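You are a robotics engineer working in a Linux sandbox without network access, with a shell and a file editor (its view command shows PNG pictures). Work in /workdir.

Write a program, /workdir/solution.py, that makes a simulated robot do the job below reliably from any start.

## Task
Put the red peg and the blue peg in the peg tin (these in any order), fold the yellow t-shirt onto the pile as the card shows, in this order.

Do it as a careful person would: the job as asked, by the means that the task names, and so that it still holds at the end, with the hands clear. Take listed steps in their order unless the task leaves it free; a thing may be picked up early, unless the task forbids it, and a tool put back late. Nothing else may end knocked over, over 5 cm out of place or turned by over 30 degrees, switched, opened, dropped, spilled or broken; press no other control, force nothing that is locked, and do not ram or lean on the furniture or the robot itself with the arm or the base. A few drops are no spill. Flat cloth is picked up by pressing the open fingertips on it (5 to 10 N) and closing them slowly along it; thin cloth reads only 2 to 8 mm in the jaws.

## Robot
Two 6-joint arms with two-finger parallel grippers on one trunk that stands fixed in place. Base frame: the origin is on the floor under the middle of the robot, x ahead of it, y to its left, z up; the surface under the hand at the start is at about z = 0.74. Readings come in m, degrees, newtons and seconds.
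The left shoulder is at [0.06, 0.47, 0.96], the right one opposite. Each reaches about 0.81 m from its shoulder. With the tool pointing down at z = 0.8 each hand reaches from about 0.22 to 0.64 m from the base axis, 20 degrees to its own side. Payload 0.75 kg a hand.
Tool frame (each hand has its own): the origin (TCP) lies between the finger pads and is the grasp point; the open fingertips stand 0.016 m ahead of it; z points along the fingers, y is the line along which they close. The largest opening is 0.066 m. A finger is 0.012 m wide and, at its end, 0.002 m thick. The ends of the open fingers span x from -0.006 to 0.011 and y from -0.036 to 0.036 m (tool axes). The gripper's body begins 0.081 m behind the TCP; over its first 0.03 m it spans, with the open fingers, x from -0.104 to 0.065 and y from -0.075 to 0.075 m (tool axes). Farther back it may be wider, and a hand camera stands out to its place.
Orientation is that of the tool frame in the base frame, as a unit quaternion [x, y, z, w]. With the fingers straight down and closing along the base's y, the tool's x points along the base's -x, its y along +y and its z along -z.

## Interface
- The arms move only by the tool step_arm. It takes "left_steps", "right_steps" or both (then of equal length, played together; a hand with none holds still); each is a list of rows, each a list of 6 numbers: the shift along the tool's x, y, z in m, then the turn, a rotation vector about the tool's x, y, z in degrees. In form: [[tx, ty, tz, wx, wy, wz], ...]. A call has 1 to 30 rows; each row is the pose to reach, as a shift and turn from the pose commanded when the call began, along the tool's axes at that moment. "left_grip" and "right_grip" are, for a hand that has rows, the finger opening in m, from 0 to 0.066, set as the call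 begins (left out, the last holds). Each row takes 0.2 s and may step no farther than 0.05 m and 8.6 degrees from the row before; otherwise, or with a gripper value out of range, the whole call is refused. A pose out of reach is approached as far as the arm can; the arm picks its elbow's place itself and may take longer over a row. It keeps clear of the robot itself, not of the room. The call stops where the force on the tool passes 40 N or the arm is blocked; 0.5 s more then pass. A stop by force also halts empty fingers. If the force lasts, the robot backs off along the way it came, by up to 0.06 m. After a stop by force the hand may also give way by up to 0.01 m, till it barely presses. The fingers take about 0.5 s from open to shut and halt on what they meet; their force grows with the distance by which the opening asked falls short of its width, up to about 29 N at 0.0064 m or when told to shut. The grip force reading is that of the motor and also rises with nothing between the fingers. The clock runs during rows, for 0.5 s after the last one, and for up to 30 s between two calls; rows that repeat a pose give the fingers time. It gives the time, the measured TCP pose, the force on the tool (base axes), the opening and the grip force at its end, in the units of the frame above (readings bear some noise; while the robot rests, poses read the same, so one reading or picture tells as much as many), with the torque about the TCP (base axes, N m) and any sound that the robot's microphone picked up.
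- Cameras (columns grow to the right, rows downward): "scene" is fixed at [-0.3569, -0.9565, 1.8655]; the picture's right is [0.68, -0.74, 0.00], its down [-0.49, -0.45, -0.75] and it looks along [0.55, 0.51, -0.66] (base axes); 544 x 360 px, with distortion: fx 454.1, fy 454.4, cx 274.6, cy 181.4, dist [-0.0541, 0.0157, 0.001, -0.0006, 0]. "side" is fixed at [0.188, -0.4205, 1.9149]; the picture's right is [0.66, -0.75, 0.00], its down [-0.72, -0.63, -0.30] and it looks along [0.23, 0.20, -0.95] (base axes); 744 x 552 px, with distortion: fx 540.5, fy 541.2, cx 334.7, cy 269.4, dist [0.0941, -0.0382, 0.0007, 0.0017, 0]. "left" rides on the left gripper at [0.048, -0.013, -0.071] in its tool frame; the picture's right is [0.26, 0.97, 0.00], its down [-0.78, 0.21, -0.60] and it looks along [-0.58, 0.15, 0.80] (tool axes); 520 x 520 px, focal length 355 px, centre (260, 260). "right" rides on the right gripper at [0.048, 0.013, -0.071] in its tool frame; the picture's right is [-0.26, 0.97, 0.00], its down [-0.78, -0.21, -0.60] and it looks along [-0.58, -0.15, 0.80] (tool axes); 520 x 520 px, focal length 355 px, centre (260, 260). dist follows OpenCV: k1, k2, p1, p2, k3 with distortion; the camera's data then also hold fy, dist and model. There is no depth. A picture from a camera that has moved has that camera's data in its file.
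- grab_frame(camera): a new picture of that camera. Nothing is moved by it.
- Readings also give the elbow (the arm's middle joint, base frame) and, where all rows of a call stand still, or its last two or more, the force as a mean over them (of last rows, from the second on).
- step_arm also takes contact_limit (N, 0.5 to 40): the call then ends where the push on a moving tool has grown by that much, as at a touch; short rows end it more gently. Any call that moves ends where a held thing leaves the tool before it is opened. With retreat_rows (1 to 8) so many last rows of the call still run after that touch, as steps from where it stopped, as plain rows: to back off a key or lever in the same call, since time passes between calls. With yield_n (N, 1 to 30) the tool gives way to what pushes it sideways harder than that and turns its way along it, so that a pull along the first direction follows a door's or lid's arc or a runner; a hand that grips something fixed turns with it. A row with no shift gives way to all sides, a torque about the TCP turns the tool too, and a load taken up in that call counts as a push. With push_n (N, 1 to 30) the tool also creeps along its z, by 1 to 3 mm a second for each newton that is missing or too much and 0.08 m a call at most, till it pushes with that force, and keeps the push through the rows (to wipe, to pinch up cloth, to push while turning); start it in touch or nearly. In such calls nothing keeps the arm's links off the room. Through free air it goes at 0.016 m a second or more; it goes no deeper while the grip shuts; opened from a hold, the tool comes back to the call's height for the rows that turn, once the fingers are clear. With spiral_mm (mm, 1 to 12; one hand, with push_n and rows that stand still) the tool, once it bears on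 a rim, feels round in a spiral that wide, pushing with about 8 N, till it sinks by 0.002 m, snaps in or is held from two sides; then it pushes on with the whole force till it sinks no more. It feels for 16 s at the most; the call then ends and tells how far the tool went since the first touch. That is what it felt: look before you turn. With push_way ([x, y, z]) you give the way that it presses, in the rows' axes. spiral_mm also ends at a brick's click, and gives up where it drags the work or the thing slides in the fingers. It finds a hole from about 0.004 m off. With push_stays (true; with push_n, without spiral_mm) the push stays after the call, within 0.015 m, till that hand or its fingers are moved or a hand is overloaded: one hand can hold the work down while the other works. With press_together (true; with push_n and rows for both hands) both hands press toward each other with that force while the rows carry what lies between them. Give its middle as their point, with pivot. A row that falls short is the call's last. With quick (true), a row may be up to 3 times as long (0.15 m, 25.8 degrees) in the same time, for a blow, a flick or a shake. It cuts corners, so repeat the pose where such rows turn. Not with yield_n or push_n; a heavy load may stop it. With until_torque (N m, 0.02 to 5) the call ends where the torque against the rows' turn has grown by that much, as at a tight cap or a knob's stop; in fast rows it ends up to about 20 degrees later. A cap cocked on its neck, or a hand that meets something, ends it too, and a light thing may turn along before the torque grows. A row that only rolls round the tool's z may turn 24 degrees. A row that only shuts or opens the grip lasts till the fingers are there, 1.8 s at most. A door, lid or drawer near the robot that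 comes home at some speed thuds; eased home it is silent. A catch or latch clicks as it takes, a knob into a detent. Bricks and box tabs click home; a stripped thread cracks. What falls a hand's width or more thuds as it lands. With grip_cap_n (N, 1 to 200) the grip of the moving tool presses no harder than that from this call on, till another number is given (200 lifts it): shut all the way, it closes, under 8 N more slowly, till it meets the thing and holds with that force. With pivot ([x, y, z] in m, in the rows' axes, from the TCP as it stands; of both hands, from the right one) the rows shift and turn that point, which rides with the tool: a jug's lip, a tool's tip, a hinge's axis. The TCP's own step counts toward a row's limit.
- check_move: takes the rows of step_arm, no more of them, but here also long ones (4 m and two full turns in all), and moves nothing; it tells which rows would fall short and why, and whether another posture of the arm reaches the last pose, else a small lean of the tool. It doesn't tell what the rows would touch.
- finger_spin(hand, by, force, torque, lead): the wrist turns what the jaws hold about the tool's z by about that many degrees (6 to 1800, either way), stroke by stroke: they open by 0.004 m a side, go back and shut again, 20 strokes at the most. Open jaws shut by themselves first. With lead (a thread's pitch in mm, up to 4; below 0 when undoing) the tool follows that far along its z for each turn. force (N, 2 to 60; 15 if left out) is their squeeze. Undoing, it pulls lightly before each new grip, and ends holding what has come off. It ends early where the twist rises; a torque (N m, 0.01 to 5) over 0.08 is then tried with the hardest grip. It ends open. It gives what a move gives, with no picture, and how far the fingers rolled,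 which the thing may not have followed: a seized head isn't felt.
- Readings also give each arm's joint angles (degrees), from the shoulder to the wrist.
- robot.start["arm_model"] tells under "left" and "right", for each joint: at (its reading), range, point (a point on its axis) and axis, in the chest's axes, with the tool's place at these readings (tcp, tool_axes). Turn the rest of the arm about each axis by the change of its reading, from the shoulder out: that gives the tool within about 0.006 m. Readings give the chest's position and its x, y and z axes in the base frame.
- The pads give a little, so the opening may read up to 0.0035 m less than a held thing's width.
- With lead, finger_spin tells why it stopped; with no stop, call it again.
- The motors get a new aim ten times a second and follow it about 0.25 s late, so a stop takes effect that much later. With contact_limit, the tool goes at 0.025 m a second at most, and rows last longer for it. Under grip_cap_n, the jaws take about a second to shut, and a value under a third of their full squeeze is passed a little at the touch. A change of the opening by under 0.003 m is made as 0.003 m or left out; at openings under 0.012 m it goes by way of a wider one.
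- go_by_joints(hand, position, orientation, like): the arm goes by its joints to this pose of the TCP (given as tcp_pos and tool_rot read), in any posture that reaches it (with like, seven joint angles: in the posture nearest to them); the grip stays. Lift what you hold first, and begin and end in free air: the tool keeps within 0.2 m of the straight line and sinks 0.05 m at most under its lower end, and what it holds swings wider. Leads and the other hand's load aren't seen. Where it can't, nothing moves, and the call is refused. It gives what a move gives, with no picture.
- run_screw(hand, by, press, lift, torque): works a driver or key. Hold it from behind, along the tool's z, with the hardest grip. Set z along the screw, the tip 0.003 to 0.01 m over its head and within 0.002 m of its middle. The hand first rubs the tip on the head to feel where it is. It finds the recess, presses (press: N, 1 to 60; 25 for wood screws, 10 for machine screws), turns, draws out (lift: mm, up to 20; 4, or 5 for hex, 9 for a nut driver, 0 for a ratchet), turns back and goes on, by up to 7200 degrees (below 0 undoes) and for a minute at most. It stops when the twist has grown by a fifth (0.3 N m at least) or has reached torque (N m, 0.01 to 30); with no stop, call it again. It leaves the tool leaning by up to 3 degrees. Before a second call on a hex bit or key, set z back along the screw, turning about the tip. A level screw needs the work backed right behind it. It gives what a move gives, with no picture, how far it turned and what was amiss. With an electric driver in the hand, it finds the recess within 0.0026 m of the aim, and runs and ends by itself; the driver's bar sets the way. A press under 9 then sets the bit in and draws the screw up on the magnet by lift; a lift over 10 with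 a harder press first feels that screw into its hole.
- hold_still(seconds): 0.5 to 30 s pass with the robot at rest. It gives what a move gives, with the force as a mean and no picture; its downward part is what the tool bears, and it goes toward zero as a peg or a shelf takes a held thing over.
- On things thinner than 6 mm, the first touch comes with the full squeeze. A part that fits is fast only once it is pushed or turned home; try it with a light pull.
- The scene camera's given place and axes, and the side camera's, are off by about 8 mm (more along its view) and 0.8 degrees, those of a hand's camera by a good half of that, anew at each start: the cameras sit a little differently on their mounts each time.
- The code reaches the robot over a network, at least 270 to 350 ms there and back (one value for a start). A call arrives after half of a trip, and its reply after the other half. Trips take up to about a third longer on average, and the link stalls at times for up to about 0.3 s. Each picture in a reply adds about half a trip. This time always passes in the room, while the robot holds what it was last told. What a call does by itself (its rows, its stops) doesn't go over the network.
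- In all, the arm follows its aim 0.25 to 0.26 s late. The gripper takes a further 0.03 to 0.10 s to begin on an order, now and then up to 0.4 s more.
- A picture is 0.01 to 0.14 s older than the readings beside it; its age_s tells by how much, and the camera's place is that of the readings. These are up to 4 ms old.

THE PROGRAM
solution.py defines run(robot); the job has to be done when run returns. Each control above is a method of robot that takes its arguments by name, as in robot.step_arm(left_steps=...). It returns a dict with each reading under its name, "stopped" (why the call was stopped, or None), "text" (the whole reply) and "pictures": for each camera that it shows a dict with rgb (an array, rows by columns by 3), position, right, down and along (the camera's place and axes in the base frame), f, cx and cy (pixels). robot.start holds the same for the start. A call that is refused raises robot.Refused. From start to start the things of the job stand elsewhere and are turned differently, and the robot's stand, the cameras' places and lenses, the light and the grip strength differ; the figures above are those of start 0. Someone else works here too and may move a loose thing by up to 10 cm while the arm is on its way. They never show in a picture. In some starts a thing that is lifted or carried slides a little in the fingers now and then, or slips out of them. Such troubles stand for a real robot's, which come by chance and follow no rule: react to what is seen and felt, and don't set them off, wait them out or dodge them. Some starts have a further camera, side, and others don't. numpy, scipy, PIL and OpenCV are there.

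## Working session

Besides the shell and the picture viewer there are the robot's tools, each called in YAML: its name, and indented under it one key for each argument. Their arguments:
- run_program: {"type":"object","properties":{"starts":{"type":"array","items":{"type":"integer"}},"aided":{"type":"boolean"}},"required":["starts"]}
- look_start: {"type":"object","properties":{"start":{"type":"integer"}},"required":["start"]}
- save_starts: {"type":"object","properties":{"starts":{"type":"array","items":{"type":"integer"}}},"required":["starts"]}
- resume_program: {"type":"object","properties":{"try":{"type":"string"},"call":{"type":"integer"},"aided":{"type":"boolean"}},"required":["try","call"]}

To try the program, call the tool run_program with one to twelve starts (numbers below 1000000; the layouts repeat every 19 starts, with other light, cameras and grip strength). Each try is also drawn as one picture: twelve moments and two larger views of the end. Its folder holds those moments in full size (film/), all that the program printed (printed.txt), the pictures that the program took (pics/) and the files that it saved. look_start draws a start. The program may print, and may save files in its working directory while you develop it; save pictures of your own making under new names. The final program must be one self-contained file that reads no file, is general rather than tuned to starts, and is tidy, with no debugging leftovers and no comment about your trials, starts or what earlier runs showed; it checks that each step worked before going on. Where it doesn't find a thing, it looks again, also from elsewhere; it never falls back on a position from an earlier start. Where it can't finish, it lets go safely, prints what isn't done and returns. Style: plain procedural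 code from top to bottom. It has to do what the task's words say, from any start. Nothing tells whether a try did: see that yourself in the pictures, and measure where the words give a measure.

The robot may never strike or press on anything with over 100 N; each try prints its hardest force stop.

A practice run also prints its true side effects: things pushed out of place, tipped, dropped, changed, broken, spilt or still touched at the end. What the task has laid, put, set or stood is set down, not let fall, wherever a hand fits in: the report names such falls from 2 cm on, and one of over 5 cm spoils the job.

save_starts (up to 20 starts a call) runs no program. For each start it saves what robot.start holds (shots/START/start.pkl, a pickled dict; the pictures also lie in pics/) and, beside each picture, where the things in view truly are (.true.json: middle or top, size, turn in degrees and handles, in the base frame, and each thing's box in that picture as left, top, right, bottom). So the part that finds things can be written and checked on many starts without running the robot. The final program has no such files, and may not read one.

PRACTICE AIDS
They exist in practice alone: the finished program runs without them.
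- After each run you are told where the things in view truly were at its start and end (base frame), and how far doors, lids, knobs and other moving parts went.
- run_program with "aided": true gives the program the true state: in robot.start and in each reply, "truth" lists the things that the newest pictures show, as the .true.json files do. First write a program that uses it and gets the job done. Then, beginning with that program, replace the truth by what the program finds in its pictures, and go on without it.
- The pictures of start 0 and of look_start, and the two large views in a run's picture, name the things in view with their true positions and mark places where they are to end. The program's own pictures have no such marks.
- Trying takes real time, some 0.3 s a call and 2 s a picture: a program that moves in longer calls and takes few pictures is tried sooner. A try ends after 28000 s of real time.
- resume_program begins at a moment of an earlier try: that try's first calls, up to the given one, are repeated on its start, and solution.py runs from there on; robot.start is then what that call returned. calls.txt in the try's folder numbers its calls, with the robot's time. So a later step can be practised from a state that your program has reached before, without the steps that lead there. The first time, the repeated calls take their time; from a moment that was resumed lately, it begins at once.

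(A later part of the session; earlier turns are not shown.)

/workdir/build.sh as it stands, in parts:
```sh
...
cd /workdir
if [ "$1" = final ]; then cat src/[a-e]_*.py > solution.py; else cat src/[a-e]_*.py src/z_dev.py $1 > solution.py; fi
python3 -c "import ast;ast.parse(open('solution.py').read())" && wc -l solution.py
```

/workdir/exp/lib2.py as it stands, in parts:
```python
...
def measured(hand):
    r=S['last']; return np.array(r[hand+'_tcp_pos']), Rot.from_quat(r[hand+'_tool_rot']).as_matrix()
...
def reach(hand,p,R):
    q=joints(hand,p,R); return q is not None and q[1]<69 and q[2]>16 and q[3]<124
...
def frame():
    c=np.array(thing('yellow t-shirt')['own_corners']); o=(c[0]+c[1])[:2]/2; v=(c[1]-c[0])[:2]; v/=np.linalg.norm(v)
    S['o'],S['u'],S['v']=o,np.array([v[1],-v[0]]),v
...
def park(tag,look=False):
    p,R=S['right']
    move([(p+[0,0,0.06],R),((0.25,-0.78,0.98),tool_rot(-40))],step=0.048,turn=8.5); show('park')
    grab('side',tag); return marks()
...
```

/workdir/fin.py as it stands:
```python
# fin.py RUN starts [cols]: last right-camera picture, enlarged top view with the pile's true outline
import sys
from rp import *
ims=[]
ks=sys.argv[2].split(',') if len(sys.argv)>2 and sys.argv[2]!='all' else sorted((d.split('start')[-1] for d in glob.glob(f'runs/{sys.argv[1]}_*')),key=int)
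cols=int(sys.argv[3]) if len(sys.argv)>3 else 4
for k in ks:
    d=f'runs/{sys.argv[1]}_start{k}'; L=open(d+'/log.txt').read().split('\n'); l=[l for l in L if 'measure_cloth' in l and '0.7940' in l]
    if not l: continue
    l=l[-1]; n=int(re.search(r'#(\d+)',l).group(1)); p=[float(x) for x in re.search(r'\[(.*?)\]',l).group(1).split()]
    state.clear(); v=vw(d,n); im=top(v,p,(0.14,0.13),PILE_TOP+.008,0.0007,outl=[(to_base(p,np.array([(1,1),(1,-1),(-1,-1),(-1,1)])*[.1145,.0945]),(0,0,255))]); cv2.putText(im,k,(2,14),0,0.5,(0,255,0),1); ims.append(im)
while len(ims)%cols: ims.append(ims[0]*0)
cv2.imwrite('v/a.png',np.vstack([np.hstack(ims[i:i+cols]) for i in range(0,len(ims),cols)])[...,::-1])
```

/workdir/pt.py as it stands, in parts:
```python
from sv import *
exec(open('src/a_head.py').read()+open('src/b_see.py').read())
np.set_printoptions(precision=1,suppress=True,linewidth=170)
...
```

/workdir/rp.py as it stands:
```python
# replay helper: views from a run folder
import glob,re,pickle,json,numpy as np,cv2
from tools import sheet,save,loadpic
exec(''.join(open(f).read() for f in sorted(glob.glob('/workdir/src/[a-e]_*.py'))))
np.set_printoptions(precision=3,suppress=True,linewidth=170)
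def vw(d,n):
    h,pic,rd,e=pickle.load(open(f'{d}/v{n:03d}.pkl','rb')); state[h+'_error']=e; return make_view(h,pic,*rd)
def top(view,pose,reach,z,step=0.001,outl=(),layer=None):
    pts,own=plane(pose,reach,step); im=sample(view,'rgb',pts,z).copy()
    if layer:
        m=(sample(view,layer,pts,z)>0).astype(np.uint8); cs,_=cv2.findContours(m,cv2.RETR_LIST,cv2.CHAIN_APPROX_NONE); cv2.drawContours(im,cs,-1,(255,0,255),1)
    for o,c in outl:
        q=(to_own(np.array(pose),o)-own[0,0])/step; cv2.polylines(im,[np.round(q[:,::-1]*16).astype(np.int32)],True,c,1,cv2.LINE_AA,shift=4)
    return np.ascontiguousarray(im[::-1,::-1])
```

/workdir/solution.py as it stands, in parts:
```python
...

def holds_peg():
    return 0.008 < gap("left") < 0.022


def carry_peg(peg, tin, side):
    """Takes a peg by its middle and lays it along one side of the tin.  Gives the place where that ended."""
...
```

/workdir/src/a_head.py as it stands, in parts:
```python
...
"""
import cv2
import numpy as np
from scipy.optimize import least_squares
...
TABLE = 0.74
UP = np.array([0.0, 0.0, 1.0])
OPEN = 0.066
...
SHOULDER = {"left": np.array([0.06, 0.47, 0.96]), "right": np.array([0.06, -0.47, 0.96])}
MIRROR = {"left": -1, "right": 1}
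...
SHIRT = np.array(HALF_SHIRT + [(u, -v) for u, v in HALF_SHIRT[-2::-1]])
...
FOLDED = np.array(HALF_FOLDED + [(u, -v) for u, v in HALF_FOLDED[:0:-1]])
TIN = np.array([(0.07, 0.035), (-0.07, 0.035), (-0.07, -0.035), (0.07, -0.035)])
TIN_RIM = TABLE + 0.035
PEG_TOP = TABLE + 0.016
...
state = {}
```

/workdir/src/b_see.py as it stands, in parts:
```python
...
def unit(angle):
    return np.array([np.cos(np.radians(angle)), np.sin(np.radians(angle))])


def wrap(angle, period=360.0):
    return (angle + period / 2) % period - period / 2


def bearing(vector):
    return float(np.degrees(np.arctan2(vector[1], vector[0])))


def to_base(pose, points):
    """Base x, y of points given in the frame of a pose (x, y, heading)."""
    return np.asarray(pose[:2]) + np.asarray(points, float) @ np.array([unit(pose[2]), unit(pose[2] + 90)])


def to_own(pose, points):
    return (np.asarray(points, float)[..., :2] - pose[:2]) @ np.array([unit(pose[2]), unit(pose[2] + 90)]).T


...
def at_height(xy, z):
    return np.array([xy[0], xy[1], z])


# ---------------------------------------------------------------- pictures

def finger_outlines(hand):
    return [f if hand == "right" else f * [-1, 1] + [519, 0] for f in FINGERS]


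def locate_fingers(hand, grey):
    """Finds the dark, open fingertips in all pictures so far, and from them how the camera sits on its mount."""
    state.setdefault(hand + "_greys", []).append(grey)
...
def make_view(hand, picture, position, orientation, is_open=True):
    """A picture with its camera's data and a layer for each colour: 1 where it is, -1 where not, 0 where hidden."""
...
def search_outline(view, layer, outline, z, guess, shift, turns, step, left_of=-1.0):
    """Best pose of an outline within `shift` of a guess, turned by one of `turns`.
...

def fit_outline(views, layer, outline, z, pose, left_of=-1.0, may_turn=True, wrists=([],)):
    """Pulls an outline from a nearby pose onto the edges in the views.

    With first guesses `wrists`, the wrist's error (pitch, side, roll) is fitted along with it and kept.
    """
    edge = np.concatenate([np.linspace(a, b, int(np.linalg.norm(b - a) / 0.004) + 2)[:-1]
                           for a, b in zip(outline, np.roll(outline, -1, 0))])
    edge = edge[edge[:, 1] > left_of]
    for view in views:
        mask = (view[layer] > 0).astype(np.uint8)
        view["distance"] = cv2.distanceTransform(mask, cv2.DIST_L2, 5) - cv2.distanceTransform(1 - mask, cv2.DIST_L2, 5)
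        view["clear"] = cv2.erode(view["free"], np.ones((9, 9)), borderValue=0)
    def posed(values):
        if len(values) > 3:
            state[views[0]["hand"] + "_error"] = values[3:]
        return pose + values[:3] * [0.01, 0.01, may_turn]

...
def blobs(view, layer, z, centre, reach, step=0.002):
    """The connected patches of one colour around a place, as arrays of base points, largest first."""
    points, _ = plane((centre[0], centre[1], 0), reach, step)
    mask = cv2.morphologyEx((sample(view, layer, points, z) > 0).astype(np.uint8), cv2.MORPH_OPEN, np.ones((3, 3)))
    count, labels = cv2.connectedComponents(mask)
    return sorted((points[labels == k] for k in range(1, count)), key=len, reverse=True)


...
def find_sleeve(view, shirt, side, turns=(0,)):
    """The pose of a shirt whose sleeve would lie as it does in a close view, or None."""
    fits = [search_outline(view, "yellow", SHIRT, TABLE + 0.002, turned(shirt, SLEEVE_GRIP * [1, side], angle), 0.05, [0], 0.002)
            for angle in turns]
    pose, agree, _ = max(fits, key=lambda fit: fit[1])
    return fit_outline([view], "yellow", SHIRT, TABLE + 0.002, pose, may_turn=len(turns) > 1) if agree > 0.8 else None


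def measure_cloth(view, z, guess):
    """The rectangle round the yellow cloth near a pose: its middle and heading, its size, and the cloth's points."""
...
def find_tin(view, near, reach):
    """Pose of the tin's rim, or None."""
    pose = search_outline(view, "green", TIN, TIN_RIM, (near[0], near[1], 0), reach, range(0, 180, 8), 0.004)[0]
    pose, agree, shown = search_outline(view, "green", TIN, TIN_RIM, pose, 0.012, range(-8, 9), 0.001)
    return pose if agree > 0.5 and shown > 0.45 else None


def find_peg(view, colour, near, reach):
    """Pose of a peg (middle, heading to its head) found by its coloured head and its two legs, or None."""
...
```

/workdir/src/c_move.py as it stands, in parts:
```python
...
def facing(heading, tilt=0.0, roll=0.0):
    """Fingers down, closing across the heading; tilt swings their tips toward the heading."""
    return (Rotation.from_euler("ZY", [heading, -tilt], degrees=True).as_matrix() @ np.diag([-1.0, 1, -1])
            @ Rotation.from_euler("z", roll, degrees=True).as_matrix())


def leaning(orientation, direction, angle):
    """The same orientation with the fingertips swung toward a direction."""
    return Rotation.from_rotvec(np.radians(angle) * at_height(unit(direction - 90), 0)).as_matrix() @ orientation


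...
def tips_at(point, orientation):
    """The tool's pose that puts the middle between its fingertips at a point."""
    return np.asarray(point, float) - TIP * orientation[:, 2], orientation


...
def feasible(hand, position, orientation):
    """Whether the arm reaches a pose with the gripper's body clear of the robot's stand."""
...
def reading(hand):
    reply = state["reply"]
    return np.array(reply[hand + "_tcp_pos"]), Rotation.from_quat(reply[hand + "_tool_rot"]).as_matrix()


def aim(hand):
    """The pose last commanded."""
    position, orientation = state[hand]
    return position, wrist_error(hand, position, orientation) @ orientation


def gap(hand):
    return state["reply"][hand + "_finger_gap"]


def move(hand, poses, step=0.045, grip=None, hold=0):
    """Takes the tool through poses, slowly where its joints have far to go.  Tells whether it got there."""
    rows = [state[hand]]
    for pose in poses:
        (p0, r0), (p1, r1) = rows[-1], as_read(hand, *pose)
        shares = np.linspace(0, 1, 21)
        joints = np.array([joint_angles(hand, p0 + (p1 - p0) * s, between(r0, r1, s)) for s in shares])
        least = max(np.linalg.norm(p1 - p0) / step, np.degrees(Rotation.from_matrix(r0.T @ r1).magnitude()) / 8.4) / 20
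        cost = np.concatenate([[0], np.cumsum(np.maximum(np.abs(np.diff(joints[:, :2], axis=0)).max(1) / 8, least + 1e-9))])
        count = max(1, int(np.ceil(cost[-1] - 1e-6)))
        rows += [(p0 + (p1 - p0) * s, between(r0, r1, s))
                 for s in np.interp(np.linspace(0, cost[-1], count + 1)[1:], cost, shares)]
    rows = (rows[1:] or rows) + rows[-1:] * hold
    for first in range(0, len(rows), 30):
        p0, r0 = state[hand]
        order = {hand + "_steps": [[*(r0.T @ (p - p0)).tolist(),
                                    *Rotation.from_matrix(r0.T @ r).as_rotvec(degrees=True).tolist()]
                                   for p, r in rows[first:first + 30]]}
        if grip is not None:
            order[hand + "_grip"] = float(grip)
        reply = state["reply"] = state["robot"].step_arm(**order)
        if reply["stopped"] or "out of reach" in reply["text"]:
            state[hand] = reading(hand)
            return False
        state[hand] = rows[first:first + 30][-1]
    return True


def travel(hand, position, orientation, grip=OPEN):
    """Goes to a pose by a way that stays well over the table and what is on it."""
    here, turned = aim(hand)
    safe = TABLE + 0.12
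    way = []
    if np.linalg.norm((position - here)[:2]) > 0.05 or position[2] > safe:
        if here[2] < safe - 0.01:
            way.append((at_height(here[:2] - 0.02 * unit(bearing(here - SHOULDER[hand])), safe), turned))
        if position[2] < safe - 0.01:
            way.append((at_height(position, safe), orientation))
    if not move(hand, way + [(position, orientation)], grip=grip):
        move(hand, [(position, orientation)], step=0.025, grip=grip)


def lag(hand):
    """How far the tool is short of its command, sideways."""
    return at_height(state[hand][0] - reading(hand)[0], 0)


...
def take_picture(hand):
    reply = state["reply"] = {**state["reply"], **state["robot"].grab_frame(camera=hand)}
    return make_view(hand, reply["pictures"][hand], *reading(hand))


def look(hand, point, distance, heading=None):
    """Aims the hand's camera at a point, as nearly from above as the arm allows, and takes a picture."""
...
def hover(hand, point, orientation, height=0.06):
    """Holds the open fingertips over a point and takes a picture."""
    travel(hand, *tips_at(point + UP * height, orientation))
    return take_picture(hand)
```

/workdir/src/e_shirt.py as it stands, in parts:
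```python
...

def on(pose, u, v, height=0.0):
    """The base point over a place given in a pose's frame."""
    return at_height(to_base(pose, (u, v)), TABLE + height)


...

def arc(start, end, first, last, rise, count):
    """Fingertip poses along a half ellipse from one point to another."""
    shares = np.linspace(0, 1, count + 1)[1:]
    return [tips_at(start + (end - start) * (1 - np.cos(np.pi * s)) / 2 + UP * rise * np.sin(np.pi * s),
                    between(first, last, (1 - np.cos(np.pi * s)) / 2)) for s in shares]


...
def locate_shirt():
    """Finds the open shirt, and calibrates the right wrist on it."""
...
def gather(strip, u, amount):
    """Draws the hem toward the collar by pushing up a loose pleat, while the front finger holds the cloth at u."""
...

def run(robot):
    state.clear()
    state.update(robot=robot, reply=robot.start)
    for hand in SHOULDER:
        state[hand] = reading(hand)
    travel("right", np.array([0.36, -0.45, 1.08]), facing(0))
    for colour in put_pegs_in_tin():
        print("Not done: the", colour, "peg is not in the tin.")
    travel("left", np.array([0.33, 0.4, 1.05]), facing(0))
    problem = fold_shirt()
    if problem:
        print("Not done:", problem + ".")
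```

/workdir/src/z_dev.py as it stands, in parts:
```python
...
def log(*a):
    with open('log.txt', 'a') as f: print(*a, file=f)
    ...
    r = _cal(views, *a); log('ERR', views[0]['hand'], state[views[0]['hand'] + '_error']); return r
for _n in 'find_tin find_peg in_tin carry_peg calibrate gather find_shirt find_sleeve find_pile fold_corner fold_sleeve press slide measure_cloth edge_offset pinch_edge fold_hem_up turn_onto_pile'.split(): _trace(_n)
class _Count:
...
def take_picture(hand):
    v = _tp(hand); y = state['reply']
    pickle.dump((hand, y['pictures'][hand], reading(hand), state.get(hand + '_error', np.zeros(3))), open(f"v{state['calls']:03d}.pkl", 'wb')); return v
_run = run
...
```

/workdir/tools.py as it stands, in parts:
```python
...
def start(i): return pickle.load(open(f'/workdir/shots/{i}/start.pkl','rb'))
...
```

```bash
cd /workdir; cat > src/d_pegs.py <<'E'


# ---------------------------------------------------------------- pegs

PEG_AREA = ((0.44, 0.12), (0.25, 0.36))         # middle and half size of the left hand's part of the table
PEG_LOOKOUTS = [(0.38, 0.15), (0.36, 0.0), (0.38, 0.28), (0.33, -0.1), (0.52, 0.1), (0.3, 0.1), (0.52, 0.3)]


def calibrate_left(shirt):
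    """Finds the left wrist's error from the shirt, whose true pose the right hand has measured."""
    views = [look("left", on(shirt, u, v), 0.42) for u, v in ((0.28, 0.2), (0.12, 0.14))]
    guesses = [(pitch, side, 0) for pitch in (-4, 0, 4) for side in (-4, 0, 4)]
    fit_outline(views, "yellow", SHIRT, TABLE + 0.002, shirt, freedom=0, wrists=guesses)
    agree = search_outline(views[1], "yellow", SHIRT, TABLE + 0.002, shirt, 0.004, [0], 0.004)[1]
    if agree < 0.8 or np.abs(state["left_error"]).max() > 9:
        state["left_error"] = np.zeros(3)


def heading_of(orientation):
    return bearing(orientation[:, 1]) - 90


def grip_over(point, axis):
    """An orientation of the left hand that closes across an axis at a point; None if out of reach."""
    outward = bearing(point - SHOULDER["left"])
    now = np.clip(wrap(heading_of(aim("left")[1]) - outward), -60, 60)
    roll = now + wrap(axis - outward - now, 180)
    rolls = [roll, wrap(roll + 180)] if abs(now) < 35 and abs(roll) > 55 else [roll]
    for angle, roll, direction in product(range(0, 31, 3), rolls, (outward, outward / 2 - 90, 180)):
        orientation = leaning(facing(outward + roll), direction, angle)
        if all(feasible("left", *tips_at(point + UP * z, orientation)) for z in (-0.004, 0.07)):
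            return orientation
    return None


def locate_tin(tin=None):
    """Finds the tin from close by, and from above if need be.  Gives its pose and the close view, or None."""
    heading = 0 if tin is None else tin[2]
    for spot in [None] + PEG_LOOKOUTS:
        if spot is not None:
            tin = find_tin(look("left", at_height(spot, TABLE), 0.4), PEG_AREA[0], 0.33)
        for _ in range(3):
            orientation = None if tin is None else grip_over(at_height(tin, TIN_RIM), tin[2])
            if orientation is None:
                break
            view = hover("left", at_height(tin[:2] + 0.035 * orientation[:2, 0], TIN_RIM), orientation, 0.045)
            before, tin = tin, find_tin(view, tin, 0.12)
            if tin is not None and np.linalg.norm(tin[:2] - before[:2]) < 0.015:
                return np.array([*tin[:2], heading + wrap(tin[2] - heading, 180)]), view
    return None


def in_tin(view, colour, tin):
    """The place of a peg's head in the tin's frame; None if it isn't seen in there."""
    places = [to_own(tin, head.mean(0)) for head in blobs(view, colour, PEG_TOP + 0.004, tin, 0.1, 0.001) if len(head) > 60]
    return next((place for place in places if np.all(np.abs(place) < (0.066, 0.033))), None)


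def locate_peg(colour, hint=None):
    """Finds a peg from above, then from just over it.  Gives its pose, or None."""
    for spot in ([] if hint is None else [hint[:2]]) + PEG_LOOKOUTS:
        peg = find_peg(look("left", at_height(spot, TABLE), 0.38), colour, *PEG_AREA)
        for _ in range(3):
            orientation = None if peg is None else grip_over(at_height(peg, TABLE), peg[2])
            if orientation is None:
                break
            view = hover("left", at_height(peg[:2] - 0.025 * unit(heading_of(orientation)), TABLE), orientation, 0.065)
            before, peg = peg, find_peg(view, colour, peg, 0.15)
            if peg is not None and np.linalg.norm(peg[:2] - before[:2]) < 0.02:
                return peg
    return None


def lower_to(point, orientation, grip=None):
    """Brings the left hand's fingertips down to a point, allowing for how the arm trails its command.

    Tells whether they got there.
    """
    move("left", [tips_at(point + UP * 0.045, orientation)], step=0.03, grip=grip)
    trail = state["left"][0] - reading("left")[0]
    move("left", [tips_at(point + UP * 0.03 + 0.7 * trail, orientation)], step=0.015)
    trail = 0.3 * trail + 0.7 * (state["left"][0] - reading("left")[0])
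    move("left", [tips_at(point + trail, orientation)], step=0.01)
    return reading("left")[0][2] - tips_at(point, orientation)[0][2] < 0.007


def lift_left(grip=None):
    move("left", [(at_height(reading("left")[0], TIN_RIM + 0.06), aim("left")[1])], step=0.02, grip=grip)


def carry_peg(peg, tin, side):
    """Takes a peg by its middle and lays it along one side of the tin.  Gives the place where that ended."""
    home = at_height(peg, TABLE + 0.003)
    grasp = grip_over(home, peg[2])
    if grasp is None:
        return peg
    lower_to(home, grasp, grip=0.042)
    move("left", [], grip=0.0, hold=2)
    for offset in (0.012, 0.015, 0.009):
        lift_left()
        found = locate_tin(tin) if holds_peg() else None
        if found is None or not holds_peg():
            break
        tin = found[0]
        slot = at_height(to_base(tin, (0, offset * side)), TABLE + 0.009)
        release = grip_over(slot, tin[2])
        if release is not None and lower_to(slot + UP * 0.045 * abs((release @ grasp.T @ way(peg[2]))[2]), release):
            move("left", [], grip=gap("left") + 0.011, hold=1)
            break
    if holds_peg():
        travel("left", *tips_at(home + UP * 0.06, grasp))
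        lower_to(home, grasp)
        move("left", [], grip=0.03, hold=1)
    lift_left(max(gap("left"), 0.025))
    return reading("left")[0]


def put_pegs_in_tin():
    """Gives the colours of the pegs that are not seen in the tin at the end."""
    missing, tin, hints = ["red", "blue"], None, {}
    for attempt in range(9):
        found = locate_tin(tin)
        if found is None:
            break
        tin, view = found
        places = {colour: in_tin(view, colour, tin) for colour in ("red", "blue")}
        missing = [colour for colour, place in places.items() if place is None]
        if not missing or attempt == 8:
            break
        colour = missing[attempt // 3 % len(missing)]
        peg = locate_peg(colour, hints.get(colour))
        if peg is not None:
            taken = [place[1] for place in places.values() if place is not None]
            hints[colour] = carry_peg(peg, tin, -1 if taken and taken[0] > 0 else 1)
    return missing
E
python3 - <<'E'
s=open('src/a_head.py').read()
s=s.replace('import cv2\n','from itertools import product\n\nimport cv2\n')
s=s.replace('''TIN = np.array([(0.07, 0.035), (-0.07, 0.035), (-0.07, -0.035), (0.07, -0.035)])''','''HALF_TIN = [(0.07, 0.029), (0.064, 0.035), (-0.064, 0.035), (-0.07, 0.029)]
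TIN = np.array(HALF_TIN + [(-u, -v) for u, v in HALF_TIN])''')
open('src/a_head.py','w').write(s)
s=open('src/b_see.py').read()
s=s.replace('left_of=-1.0, may_turn=True, wrists=([],)):','left_of=-1.0, freedom=1, wrists=([],)):')
s=s.replace('''    With first guesses `wrists`, the wrist's error''','''    `freedom` tells which of x, y and heading may change.
    With first guesses `wrists`, the wrist's error''')
s=s.replace('values[:3] * [0.01, 0.01, may_turn]','values[:3] * [0.01, 0.01, 1] * freedom')
s=s.replace('may_turn=len(turns) > 1','freedom=(1, 1, len(turns) > 1)')
s=s.replace('''    return pose if agree > 0.5 and shown > 0.45 else None''','''    return fit_outline([view], "green", TIN, TIN_RIM, pose) if agree > 0.6 and shown > 0.45 else None''')
s=s.replace('''    return np.array([xy[0], xy[1], z])
''','''    return np.array([xy[0], xy[1], z])


def on(pose, u, v, height=0.0):
    """The base point over a place given in a pose's frame."""
    return at_height(to_base(pose, (u, v)), TABLE + height)


def way(heading):
    return at_height(unit(heading), 0)
''')
open('src/b_see.py','w').write(s)
s=open('src/c_move.py').read()
s=s.replace('''def move(hand, poses''','''def holds_peg():
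    return 0.008 < gap("left") < 0.022


def move(hand, poses''')
a=s.index('def travel('); b=s.index('def lag(')
s=s[:a]+'''def travel(hand, position, orientation):
    """Goes to a pose by a way that stays well over the table and what is on it.  Empty fingers open."""
    here, turned = aim(hand)
    safe, grip = (TIN_RIM + 0.06, None) if hand == "left" and holds_peg() else (TABLE + 0.12, OPEN)
    stops = []
    if np.linalg.norm((position - here)[:2]) > 0.05 or position[2] > safe + 0.005:
        if here[2] < safe - 0.01:
            stops.append((at_height(here[:2] - 0.02 * unit(bearing(here - SHOULDER[hand])), safe), turned))
        if position[2] < safe - 0.01:
            stops.append((at_height(position, safe), orientation))
    if not move(hand, stops + [(position, orientation)], grip=grip):
        move(hand, [(position, orientation)], step=0.025, grip=grip)


'''+s[b:]
s=s.replace('''reply["pictures"][hand], *reading(hand))''','''reply["pictures"][hand], *reading(hand), gap(hand) > OPEN - 0.003)''')
open('src/c_move.py','w').write(s)
s=open('src/e_shirt.py').read()
a=s.index('def on(pose'); b=s.index('def arc(')
s=s[:a]+s[b:]
s=s.replace('''        state[hand] = reading(hand)
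    travel("right", np.array([0.36, -0.45, 1.08]), facing(0))
    for colour in put_pegs_in_tin():
        print("Not done: the", colour, "peg is not in the tin.")
    travel("left", np.array([0.33, 0.4, 1.05]), facing(0))
''','''        state[hand] = reading(hand)
        if hand in robot.start["pictures"]:
            make_view(hand, robot.start["pictures"][hand], *reading(hand))
    park("left")
    shirt = locate_shirt()
    park("right")
    if shirt is not None:
        calibrate_left(shirt)
    for colour in put_pegs_in_tin():
        print("Not done: the", colour, "peg is not in the tin.")
    park("left")
''')
s=s.replace('''def run(robot):''','''def park(hand):
    travel(hand, np.array([0.34, -0.43 * MIRROR[hand], 1.06]), facing(0))


def run(robot):''')
open('src/e_shirt.py','w').write(s)
s=open('src/z_dev.py').read()
s=s.replace("for _n in 'find_tin","_cl = calibrate_left\ndef calibrate_left(s):\n    _cl(s); log('ERR left', state['left_error'])\nfor _n in 'lower_to find_tin")
s=s.replace("state.get(hand + '_error', np.zeros(3))), open","state.get(hand + '_error', np.zeros(3)), gap(hand) > OPEN - 0.003), open")
open('src/z_dev.py','w').write(s)
s=open('rp.py').read()
s=s.replace("h,pic,rd,e=pickle.load(open(f'{d}/v{n:03d}.pkl','rb')); state[h+'_error']=e; return make_view(h,pic,*rd)","h,pic,rd,e,*o=pickle.load(open(f'{d}/v{n:03d}.pkl','rb')); state[h+'_error']=e; return make_view(h,pic,*rd,*o)")
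open('rp.py','w').write(s)
E
for k in 1126 1064; do awk '/measure_cloth\(view,0.7460/{f=1} f{print} /fold_hem_up/{if(f)exit}' runs/025_start$k/log.txt | cut -c1-130; done
```

```text
298.8 #211 measure_cloth(view,0.7460,[ 0.419 -0.335  2.107]) -> ([ 0.407 -0.333  0.107],[0.417 0.163],#)
      mv t=302.5 #212 p=[ 0.3469 -0.3311  0.8037] d=[3 2 4] F=[0.3, 0.5, 3.6] gap=0.0659  
      mv t=303.9 #213 p=[ 0.3481 -0.3306  0.7761] d=[4 2 4] F=[0.7, -0.5, 3.6] gap=0.0659  
      mv t=305.3 #214 p=[ 0.3465 -0.3319  0.7626] d=[5 3 4] F=[1.8, 1.8, 6.0] gap=0.0658  
      mv t=306.3 #215 p=[ 0.3464 -0.3319  0.7619] d=[5 3 5] F=[0.4, -0.1, 7.3] gap=0.0658  
306.3 #215 press([ 0.344 -0.333  0.76 ],#,5.5000) -> [-0.003 -0.002 -0.004]
      mv t=307.8 #216 p=[ 0.3529 -0.3326  0.7609] d=[1 2 4] F=[-5.5, -1.4, 10.9] gap=0.0419  
      mv t=309.7 #217 p=[ 0.3645 -0.3323  0.7612] d=[1 2 5] F=[-5.3, -1.2, 9.7] gap=0.0192  
      mv t=311.6 #218 p=[ 0.3637 -0.3336  0.8049] d=[-3 -1 -5] F=[-1.6, 1.3, -5.3] gap=0.022  
311.6 #218 gather([ 0.407 -0.333  0.107],-0.0300,0.0450) -> None
      mv t=313.4 #219 p=[ 0.3183 -0.3318  0.8043] d=[4 1 4] F=[1.5, 1.1, 3.3] gap=0.0659  
      mv t=314.8 #220 p=[ 0.3189 -0.3315  0.7762] d=[5 1 4] F=[1.3, 0.2, 4.0] gap=0.0659  
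      mv t=316.2 #221 p=[ 0.3166 -0.3325  0.7633] d=[6 2 5] F=[1.9, 0.8, 7.3] gap=0.0658  
      mv t=317.2 #222 p=[ 0.3166 -0.3324  0.7621] d=[6 2 5] F=[-0.7, -0.7, 12.2] gap=0.0657  
317.2 #222 press([ 0.314 -0.333  0.76 ],#,5.5000) -> [-0.003 -0.001 -0.003]
      mv t=318.7 #223 p=[ 0.3226 -0.3317  0.7615] d=[1 2 5] F=[-6.0, -1.9, 14.8] gap=0.042  
      mv t=320.2 #224 p=[ 0.3336 -0.3317  0.7618] d=[1 2 5] F=[-5.2, -1.4, 13.3] gap=0.0205  
      mv t=321.6 #225 p=[ 0.3327 -0.335   0.8052] d=[-4 -2 -5] F=[-0.1, -0.1, -6.4] gap=0.0196  
321.6 #225 gather([ 0.407 -0.333  0.107],-0.0600,0.0450) -> None
      mv t=323.1 #226 p=[ 0.2958 -0.3295  0.8206] d=[ 2  0 -1] F=[6.7, 3.8, -5.4] gap=0.066  
323.1 #227 edge_offset(view,[ 0.279 -0.329  0.741],180.1067,0.7440) -> 0.0090
      mv t=324.6 #228 p=[ 0.2873 -0.3292  0.8209] d=[ 3  0 -1] F=[5.8, 3.1, -4.1] gap=0.066  
324.6 #229 edge_offset(view,[ 0.27  -0.329  0.741],180.1067,0.7440) -> -0.0010
HEMTILT 7 0.271
      mv t=326.1 #230 p=[ 0.2979 -0.3275  0.7955] d=[4 2 5] F=[1.6, 0.7, 2.8] gap=0.066  
      mv t=327.3 #231 p=[ 0.2979 -0.327   0.7768] d=[4 2 4] F=[0.7, 1.8, 3.0] gap=0.066  
      mv t=328.7 #232 p=[ 0.2976 -0.3271  0.7664] d=[7 3 7] F=[-1.3, 0.6, 15.8] gap=0.066  
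328.7 #232 press([ 0.293 -0.329  0.761],#,5.5000) -> [-0.003 -0.001 -0.001]
      mv t=330.2 #233 p=[ 0.2981 -0.3272  0.7649] d=[4 3 6] F=[-6.1, -1.7, 18.3] gap=0.0523  
      mv t=331.9 #234 p=[ 0.3009 -0.3276  0.764 ] d=[3 3 5] F=[-5.8, -2.1, 15.3] gap=0.038  
      mv t=333.6 #235 p=[ 0.3048 -0.3278  0.7635] d=[3 3 5] F=[-5.7, -1.1, 13.4] gap=0.027  
      mv t=335.2 #236 p=[ 0.3086 -0.3271  0.7638] d=[0 0 0] F=[-1.8, -0.7, 5.6] gap=0.017 STOP stopped in row 1 (right hand): the 
      mv t=336.6 #237 p=[ 0.3099 -0.3272  0.7628] d=[2 3 6] F=[-8.5, -3.1, 20.5] gap=0.0095  
336.6 #237 pinch_edge[..] -> [ 0.31  -0.329  0.741]
PITCH [3, -12, -25, -25, -20, -10, 0]
      mv t=340.5 #238 p=[ 0.5052 -0.3245  0.7899] d=[ 1 -1  3] F=[1.4, 0.2, 3.3] gap=0.0088  
      mv t=342.7 #239 p=[ 0.5602 -0.323   0.7858] d=[-4  1 -1] F=[-10.6, -2.5, 1.7] gap=0.0248  
      mv t=343.9 #240 p=[ 0.5573 -0.325   0.8193] d=[ -7  -1 -18] F=[0.7, 0.5, -4.8] gap=0.0248  
343.9 #240 fold_hem_up([ 0.407 -0.333  0.107],0.4165) -> True
181.6 #118 measure_cloth(view,0.7460,[ 0.418 -0.285  2.238]) -> ([ 0.41  -0.282  2.238],[0.426 0.159],#)
      mv t=185.1 #119 p=[ 0.3485 -0.2811  0.8042] d=[2 4 4] F=[0.6, 1.3, 3.3] gap=0.0658  
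      mv t=186.5 #120 p=[ 0.3495 -0.2811  0.7762] d=[3 4 4] F=[2.7, 1.7, 3.5] gap=0.0658  
      mv t=187.9 #121 p=[ 0.3477 -0.2827  0.7634] d=[3 5 5] F=[1.3, 2.3, 2.9] gap=0.0658  
      mv t=189.0 #122 p=[ 0.3479 -0.2828  0.7609] d=[3 4 6] F=[0.5, 2.1, 7.4] gap=0.0658  
189.0 #122 press([ 0.347 -0.285  0.76 ],#,5.5000) -> [-0.002 -0.003 -0.005]
      mv t=190.0 #123 p=[ 0.3537 -0.2827  0.76  ] d=[-2  4  5] F=[-9.0, -3.1, 11.7] gap=0.0418  
      mv t=191.0 #124 p=[ 0.3652 -0.2815  0.7604] d=[-2  5  5] F=[-7.6, -2.5, 11.7] gap=0.0212  
      mv t=192.4 #125 p=[ 0.3647 -0.2857  0.8028] d=[-4 -2 -7] F=[-0.8, -0.4, -6.1] gap=0.0206  
192.4 #125 gather([ 0.41  -0.282  2.238],-0.0300,0.0450) -> None
      mv t=194.2 #126 p=[ 0.3191 -0.2828  0.804 ] d=[2 3 4] F=[1.1, 1.4, 2.8] gap=0.0655  
      mv t=195.6 #127 p=[ 0.3195 -0.2821  0.7752] d=[3 4 3] F=[1.2, 1.1, 3.1] gap=0.0655  
      mv t=197.1 #128 p=[ 0.3178 -0.2828  0.763 ] d=[3 6 5] F=[2.3, 1.7, 4.6] gap=0.0655  
      mv t=198.1 #129 p=[ 0.3182 -0.2828  0.7621] d=[3 6 6] F=[0.6, 1.7, 9.1] gap=0.0655  
198.1 #129 press([ 0.317 -0.286  0.76 ],#,5.5000) -> [-0.002 -0.003 -0.004]
      mv t=199.6 #130 p=[ 0.3236 -0.2832  0.7609] d=[-2  5  4] F=[-8.2, -2.5, 13.5] gap=0.0415  
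      mv t=201.6 #131 p=[ 0.3367 -0.2835  0.7615] d=[-1  4  5] F=[-4.3, -1.6, 9.8] gap=0.0215  
      mv t=203.0 #132 p=[ 0.3361 -0.2865  0.8034] d=[-3 -1 -7] F=[-1.2, -0.4, -6.8] gap=0.0209  
203.0 #132 gather([ 0.41  -0.282  2.238],-0.0600,0.0450) -> None
      mv t=204.2 #133 p=[ 0.2935 -0.2809  0.8204] d=[ 2  2 -2] F=[6.1, 4.5, -3.5] gap=0.0658  
204.2 #134 edge_offset(view,[ 0.277 -0.283  0.741],182.2378,0.7440) -> 0.0190
      mv t=205.7 #135 p=[ 0.2904 -0.2824  0.8041] d=[4 5 4] F=[2.6, 1.5, 3.9] gap=0.0658  
      mv t=207.1 #136 p=[ 0.2902 -0.2822  0.7761] d=[3 5 4] F=[1.5, 2.1, 3.5] gap=0.0658  
      mv t=208.5 #137 p=[ 0.2883 -0.2851  0.7636] d=[4 5 5] F=[1.2, 1.7, 5.0] gap=0.0658  
      mv t=209.6 #138 p=[ 0.2883 -0.2852  0.7615] d=[4 5 5] F=[0.8, 0.5, 6.5] gap=0.0661  
      mv t=210.6 #139 p=[ 0.2889 -0.2848  0.7607] d=[5 6 6] F=[0.2, 0.8, 9.8] gap=0.0658  
210.6 #139 press([ 0.287 -0.287  0.76 ],#,5.5000) -> [-0.002 -0.003 -0.005]
      mv t=212.1 #140 p=[ 0.2919 -0.2858  0.7603] d=[1 4 6] F=[-7.2, -2.4, 14.4] gap=0.0525  
      mv t=213.6 #141 p=[ 0.2978 -0.2855  0.7601] d=[0 4 5] F=[-6.7, -2.1, 12.2] gap=0.0389  
      mv t=215.0 #142 p=[ 0.2957 -0.2882  0.805 ] d=[-4 -2 -5] F=[-0.8, -1.2, -6.4] gap=0.0391  
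215.0 #142 gather([ 0.41  -0.282  2.238],-0.0900,0.0264) -> None
      mv t=216.5 #143 p=[ 0.2897 -0.2837  0.8171] d=[-5 -1 -5] F=[-0.5, 0.1, -7.3] gap=0.0661  
216.5 #144 edge_offset(view,[ 0.28  -0.283  0.741],182.2378,0.7440) -> 0.0180
      mv t=218.0 #145 p=[ 0.326  -0.2861  0.8009] d=[-6 -1  1] F=[-5.3, -3.2, 3.6] gap=0.0661  
      mv t=219.4 #146 p=[ 0.3299 -0.2839  0.7752] d=[-2  1  3] F=[-3.2, -2.1, 4.2] gap=0.0661  
      mv t=220.8 #147 p=[ 0.3303 -0.284   0.762 ] d=[-3  2  4] F=[-5.8, -3.6, 8.4] gap=0.0661  
220.8 #147 press([ 0.332 -0.285  0.76 ],#,5.5000) -> [ 0.001 -0.001 -0.002]
      mv t=222.3 #148 p=[ 0.3355 -0.2827  0.7618] d=[-3  3  3] F=[-7.8, -2.9, 7.8] gap=0.0534  
      mv t=223.4 #149 p=[ 0.341  -0.2829  0.7619] d=[-3  3  4] F=[-7.2, -2.8, 6.9] gap=0.0438  
      mv t=224.8 #150 p=[ 0.3376 -0.2876  0.8045] d=[-5 -3 -6] F=[-0.4, 0.3, -6.3] gap=0.0435  
224.8 #150 gather([ 0.41  -0.282  2.238],-0.0450,0.0220) -> None
      mv t=226.0 #151 p=[ 0.2968 -0.2804  0.821 ] d=[ 2  2 -1] F=[6.2, 4.4, -3.8] gap=0.0655  
226.0 #152 edge_offset(view,[ 0.28  -0.283  0.741],182.2378,0.7440) -> 0.0150
      mv t=227.5 #153 p=[ 0.2812 -0.2822  0.8218] d=[1 1 0] F=[6.3, 5.9, -2.7] gap=0.0655  
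227.5 #154 edge_offset(view,[ 0.265 -0.284  0.741],182.2378,0.7440) -> 0.0000
HEMTILT 7 0.265
      mv t=228.9 #155 p=[ 0.2909 -0.2783  0.7948] d=[3 5 4] F=[1.7, 1.8, 2.7] gap=0.0655  
      mv t=230.2 #156 p=[ 0.2904 -0.279   0.777 ] d=[3 4 4] F=[2.5, 1.6, 3.6] gap=0.0655  
      mv t=231.6 #157 p=[ 0.2894 -0.2814  0.7639] d=[3 4 4] F=[1.6, 2.9, 4.0] gap=0.0655  
      mv t=232.6 #158 p=[ 0.289  -0.2826  0.7617] d=[3 3 4] F=[0.4, 0.5, 7.1] gap=0.0655  
      mv t=233.6 #159 p=[ 0.2891 -0.2826  0.7616] d=[3 3 6] F=[-1.7, -1.2, 13.9] gap=0.0658  
233.6 #159 press([ 0.288 -0.283  0.761],#,5.5000) -> [-0.002 -0.003 -0.005]
      mv t=235.3 #160 p=[ 0.2829 -0.2809  0.7601] d=[0 0 0] F=[0.6, -1.1, 4.6] gap=0.0525 STOP stopped in row 1 (right hand): the 
      mv t=237.2 #161 p=[ 0.2856 -0.2817  0.7594] d=[0 0 0] F=[1.0, -1.7, 2.0] gap=0.0397 STOP stopped in row 1 (right hand): the 
      mv t=238.8 #162 p=[ 0.296  -0.2812  0.7586] d=[-2  4  6] F=[-9.4, -3.4, 20.3] gap=0.0258  
      mv t=239.8 #163 p=[ 0.2999 -0.2811  0.7594] d=[-1  4  5] F=[-8.1, -4.0, 18.0] gap=0.0162  
      mv t=241.2 #164 p=[ 0.3028 -0.281   0.7602] d=[-1  4  5] F=[-7.0, -3.9, 17.6] gap=0.0075  
241.2 #164 pinch_edge[..] -> [ 0.305 -0.282  0.741]
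PITCH [3, -12, -25, -25, -20, -10, 0]
      mv t=245.0 #165 p=[ 0.5003 -0.2682  0.7898] d=[-1  1  3] F=[2.3, 0.8, 3.4] gap=0.0064  
      mv t=251.4 #166 p=[ 0.5262 -0.2694  0.7923] d=[-5 -1 -3] F=[-10.7, -4.2, 1.7] gap=0.0255  
      mv t=252.7 #167 p=[ 0.5239 -0.2709  0.8265] d=[ -8  -2 -19] F=[0.0, -0.1, -5.2] gap=0.0255  
252.7 #167 fold_hem_up([ 0.41  -0.282  2.238],0.4259) -> True
```

```bash
cd /workdir; python3 - <<'E'
import glob,re
rows=[]
for d in sorted(glob.glob('runs/02[45]_*')+glob.glob('runs/022_*')):
    L=open(d+'/log.txt').read().split('\n')
    i=[j for j,l in enumerate(L) if l.startswith('PITCH')]
    if not i: continue
    i=i[0]; g0=re.search(r'gap=([\d.]+)',L[i-2]).group(1); g1=re.search(r'gap=([\d.]+)',L[i+1]).group(1)
    m=[l for l in L[i:] if 'measure_cloth(view,0.7520' in l][0]; s=[l for l in L[:i] if 'measure_cloth(view,0.7460' in l][-1]
    k=int(d.split('start')[-1]); f=re.search(r'FINAL.*',' \n'.join(L))
    rows.append((k%19,d[5:8],k,g0,g1,re.findall(r'\[(.*?)\]',s)[-1],re.findall(r'\[(.*?)\]',m)[-1],sum('gather(' in l for l in L),f.group(0)[6:] if f else ''))
for r in sorted(rows): print(*r)
E
```

```text
0 022 988 0.0073 0.0063 0.425 0.163 0.237 0.163 2 [-20.  12.] 6.5 [210. 185.] 0.838 
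0 025 1064 0.0075 0.0064 0.426 0.159 0.234 0.161 4 [-4. -2.] 5.5 [216. 184.] 0.929 
1 024 1046 0.0079 0.0066 0.427 0.167 0.219 0.197 1 [-17.   9.] 1.5 [216. 181.] 0.839 
1 025 1084 0.007 0.0066 0.427 0.158 0.23  0.161 1 [-17.   7.] 8.5 [222. 165.] 0.946 
2 024 990 0.0071 0.0065 0.429 0.161 0.187 0.174 1 [-17.  -5.] -2.0 [216. 175.] 0.924 
2 025 1142 0.0073 0.0062 0.428 0.159 0.236 0.161 1 [7. 2.] 2.5 [218. 184.] 0.85 
3 022 1010 0.0064 0.0047 0.422 0.169 0.236 0.172 0 [ 0. -1.] 5.5 [214. 179.] 0.85 
3 024 953 0.0069 0.0065 0.427 0.165 0.198 0.165 0 
3 025 972 0.0074 0.0072 0.423 0.166 0.227 0.171 0 [ 6. -7.] 0.0 [216. 181.] 0.845 
4 022 954 0.0082 0.007 0.43  0.158 0.239 0.158 1 [-3.  2.] -3.5 [221. 183.] 0.855 
4 025 916 0.0097 0.0074 0.426 0.153 0.231 0.155 1 [ 1. -5.] 0.5 [217. 177.] 0.816 
5 022 1088 0.007 0.006 0.424 0.159 0.239 0.162 2 [-4.  1.] 6.5 [228. 176.] 0.843 
5 024 917 0.0069 0.0062 0.416 0.17  0.197 0.173 2 [ 3. -1.] -3.0 [216. 180.] 0.95 
5 025 1126 0.0095 0.0088 0.417 0.163 0.199 0.171 2 [ -3. -15.] 9.5 [192. 178.] 0.841 
6 022 975 0.0068 0.0049 0.427 0.155 0.235 0.161 0 [-5. -6.] 2.0 [216. 182.] 0.811 
6 025 956 0.0084 0.0076 0.423 0.161 0.226 0.17  0 [ 6. -1.] 0.5 [212. 191.] 0.849 
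7 022 976 0.0066 0.0049 0.43  0.159 0.238 0.161 1 [-1. -2.] -5.0 [227. 172.] 0.954 
7 024 919 0.0077 0.0063 0.426 0.157 0.197 0.177 1 [-20.  -2.] 3.0 [219. 171.] 0.932 
7 025 938 0.0069 0.0063 0.425 0.155 0.227 0.161 1 [-4. -8.] 4.5 [218. 190.] 0.899 
8 022 939 0.0065 0.0047 0.43  0.162 0.245 0.165 1 [-10.   3.] 0.5 [233. 176.] 0.952 
8 024 1015 0.0079 0.0066 0.426 0.154 0.188 0.166 1 [-12.  -7.] 4.0 [217. 187.] 0.912 
8 025 920 0.0082 0.0068 0.422 0.158 0.227 0.165 1 [-3. -1.] -1.5 [206. 179.] 0.933 
9 022 921 0.0057 0.0051 0.431 0.158 0.239 0.159 0 [0. 1.] -1.5 [228. 172.] 0.95 
9 024 978 0.0088 0.0073 0.425 0.16  0.163 0.171 0 [-19. -13.] 8.0 [207. 179.] 0.941 
9 025 1016 0.0084 0.0078 0.427 0.157 0.214 0.161 0 [10. -5.] -1.5 [211. 187.] 0.797 
11 022 923 0.0074 0.0063 0.424 0.161 0.225 0.167 1 [-8.  1.] 2.0 [222. 187.] 0.801 
11 024 961 0.0083 0.0073 0.43  0.155 0.222 0.158 1 [-1. -4.] -2.0 [227. 186.] 0.824 
12 022 962 0.0075 0.0069 0.42  0.163 0.233 0.173 1 [-11.  -4.] 0.0 [216. 171.] 0.821 
12 024 943 0.0085 0.0071 0.431 0.157 0.196 0.17  1 [-10.  -8.] 2.0 [213. 168.] 0.819 
12 025 1019 0.0076 0.0063 0.426 0.16  0.232 0.164 1 [-1. 11.] 2.0 [213. 176.] 0.956 
13 022 982 0.0067 0.0051 0.423 0.157 0.24 0.16 1 [ -5. -11.] 6.0 [231. 175.] 0.834 
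15 024 946 0.0073 0.0062 0.429 0.155 0.218 0.158 1 [-7.  4.] -4.0 [217. 181.] 0.91 
16 024 928 0.0086 0.0076 0.42  0.166 0.216 0.16  1 [-14.   1.] 0.5 [209. 180.] 0.94 
18 022 1044 0.0058 0.0054 0.431 0.155 0.236 0.158 0 [  5. -13.] 0.5 [235. 174.] 0.821 
18 024 949 0.006 0.0058 0.426 0.149 0.219 0.162 0 [ -0. -23.] 1.0 [224. 172.] 0.792 
18 025 1120 0.0089 0.0079 0.43  0.155 0.216 0.161 0 [15. -4.] -4.0 [215. 178.] 0.802 
```

```bash
cd /workdir; python3 fin.py 025 all 6
```

```text
(no output)
```

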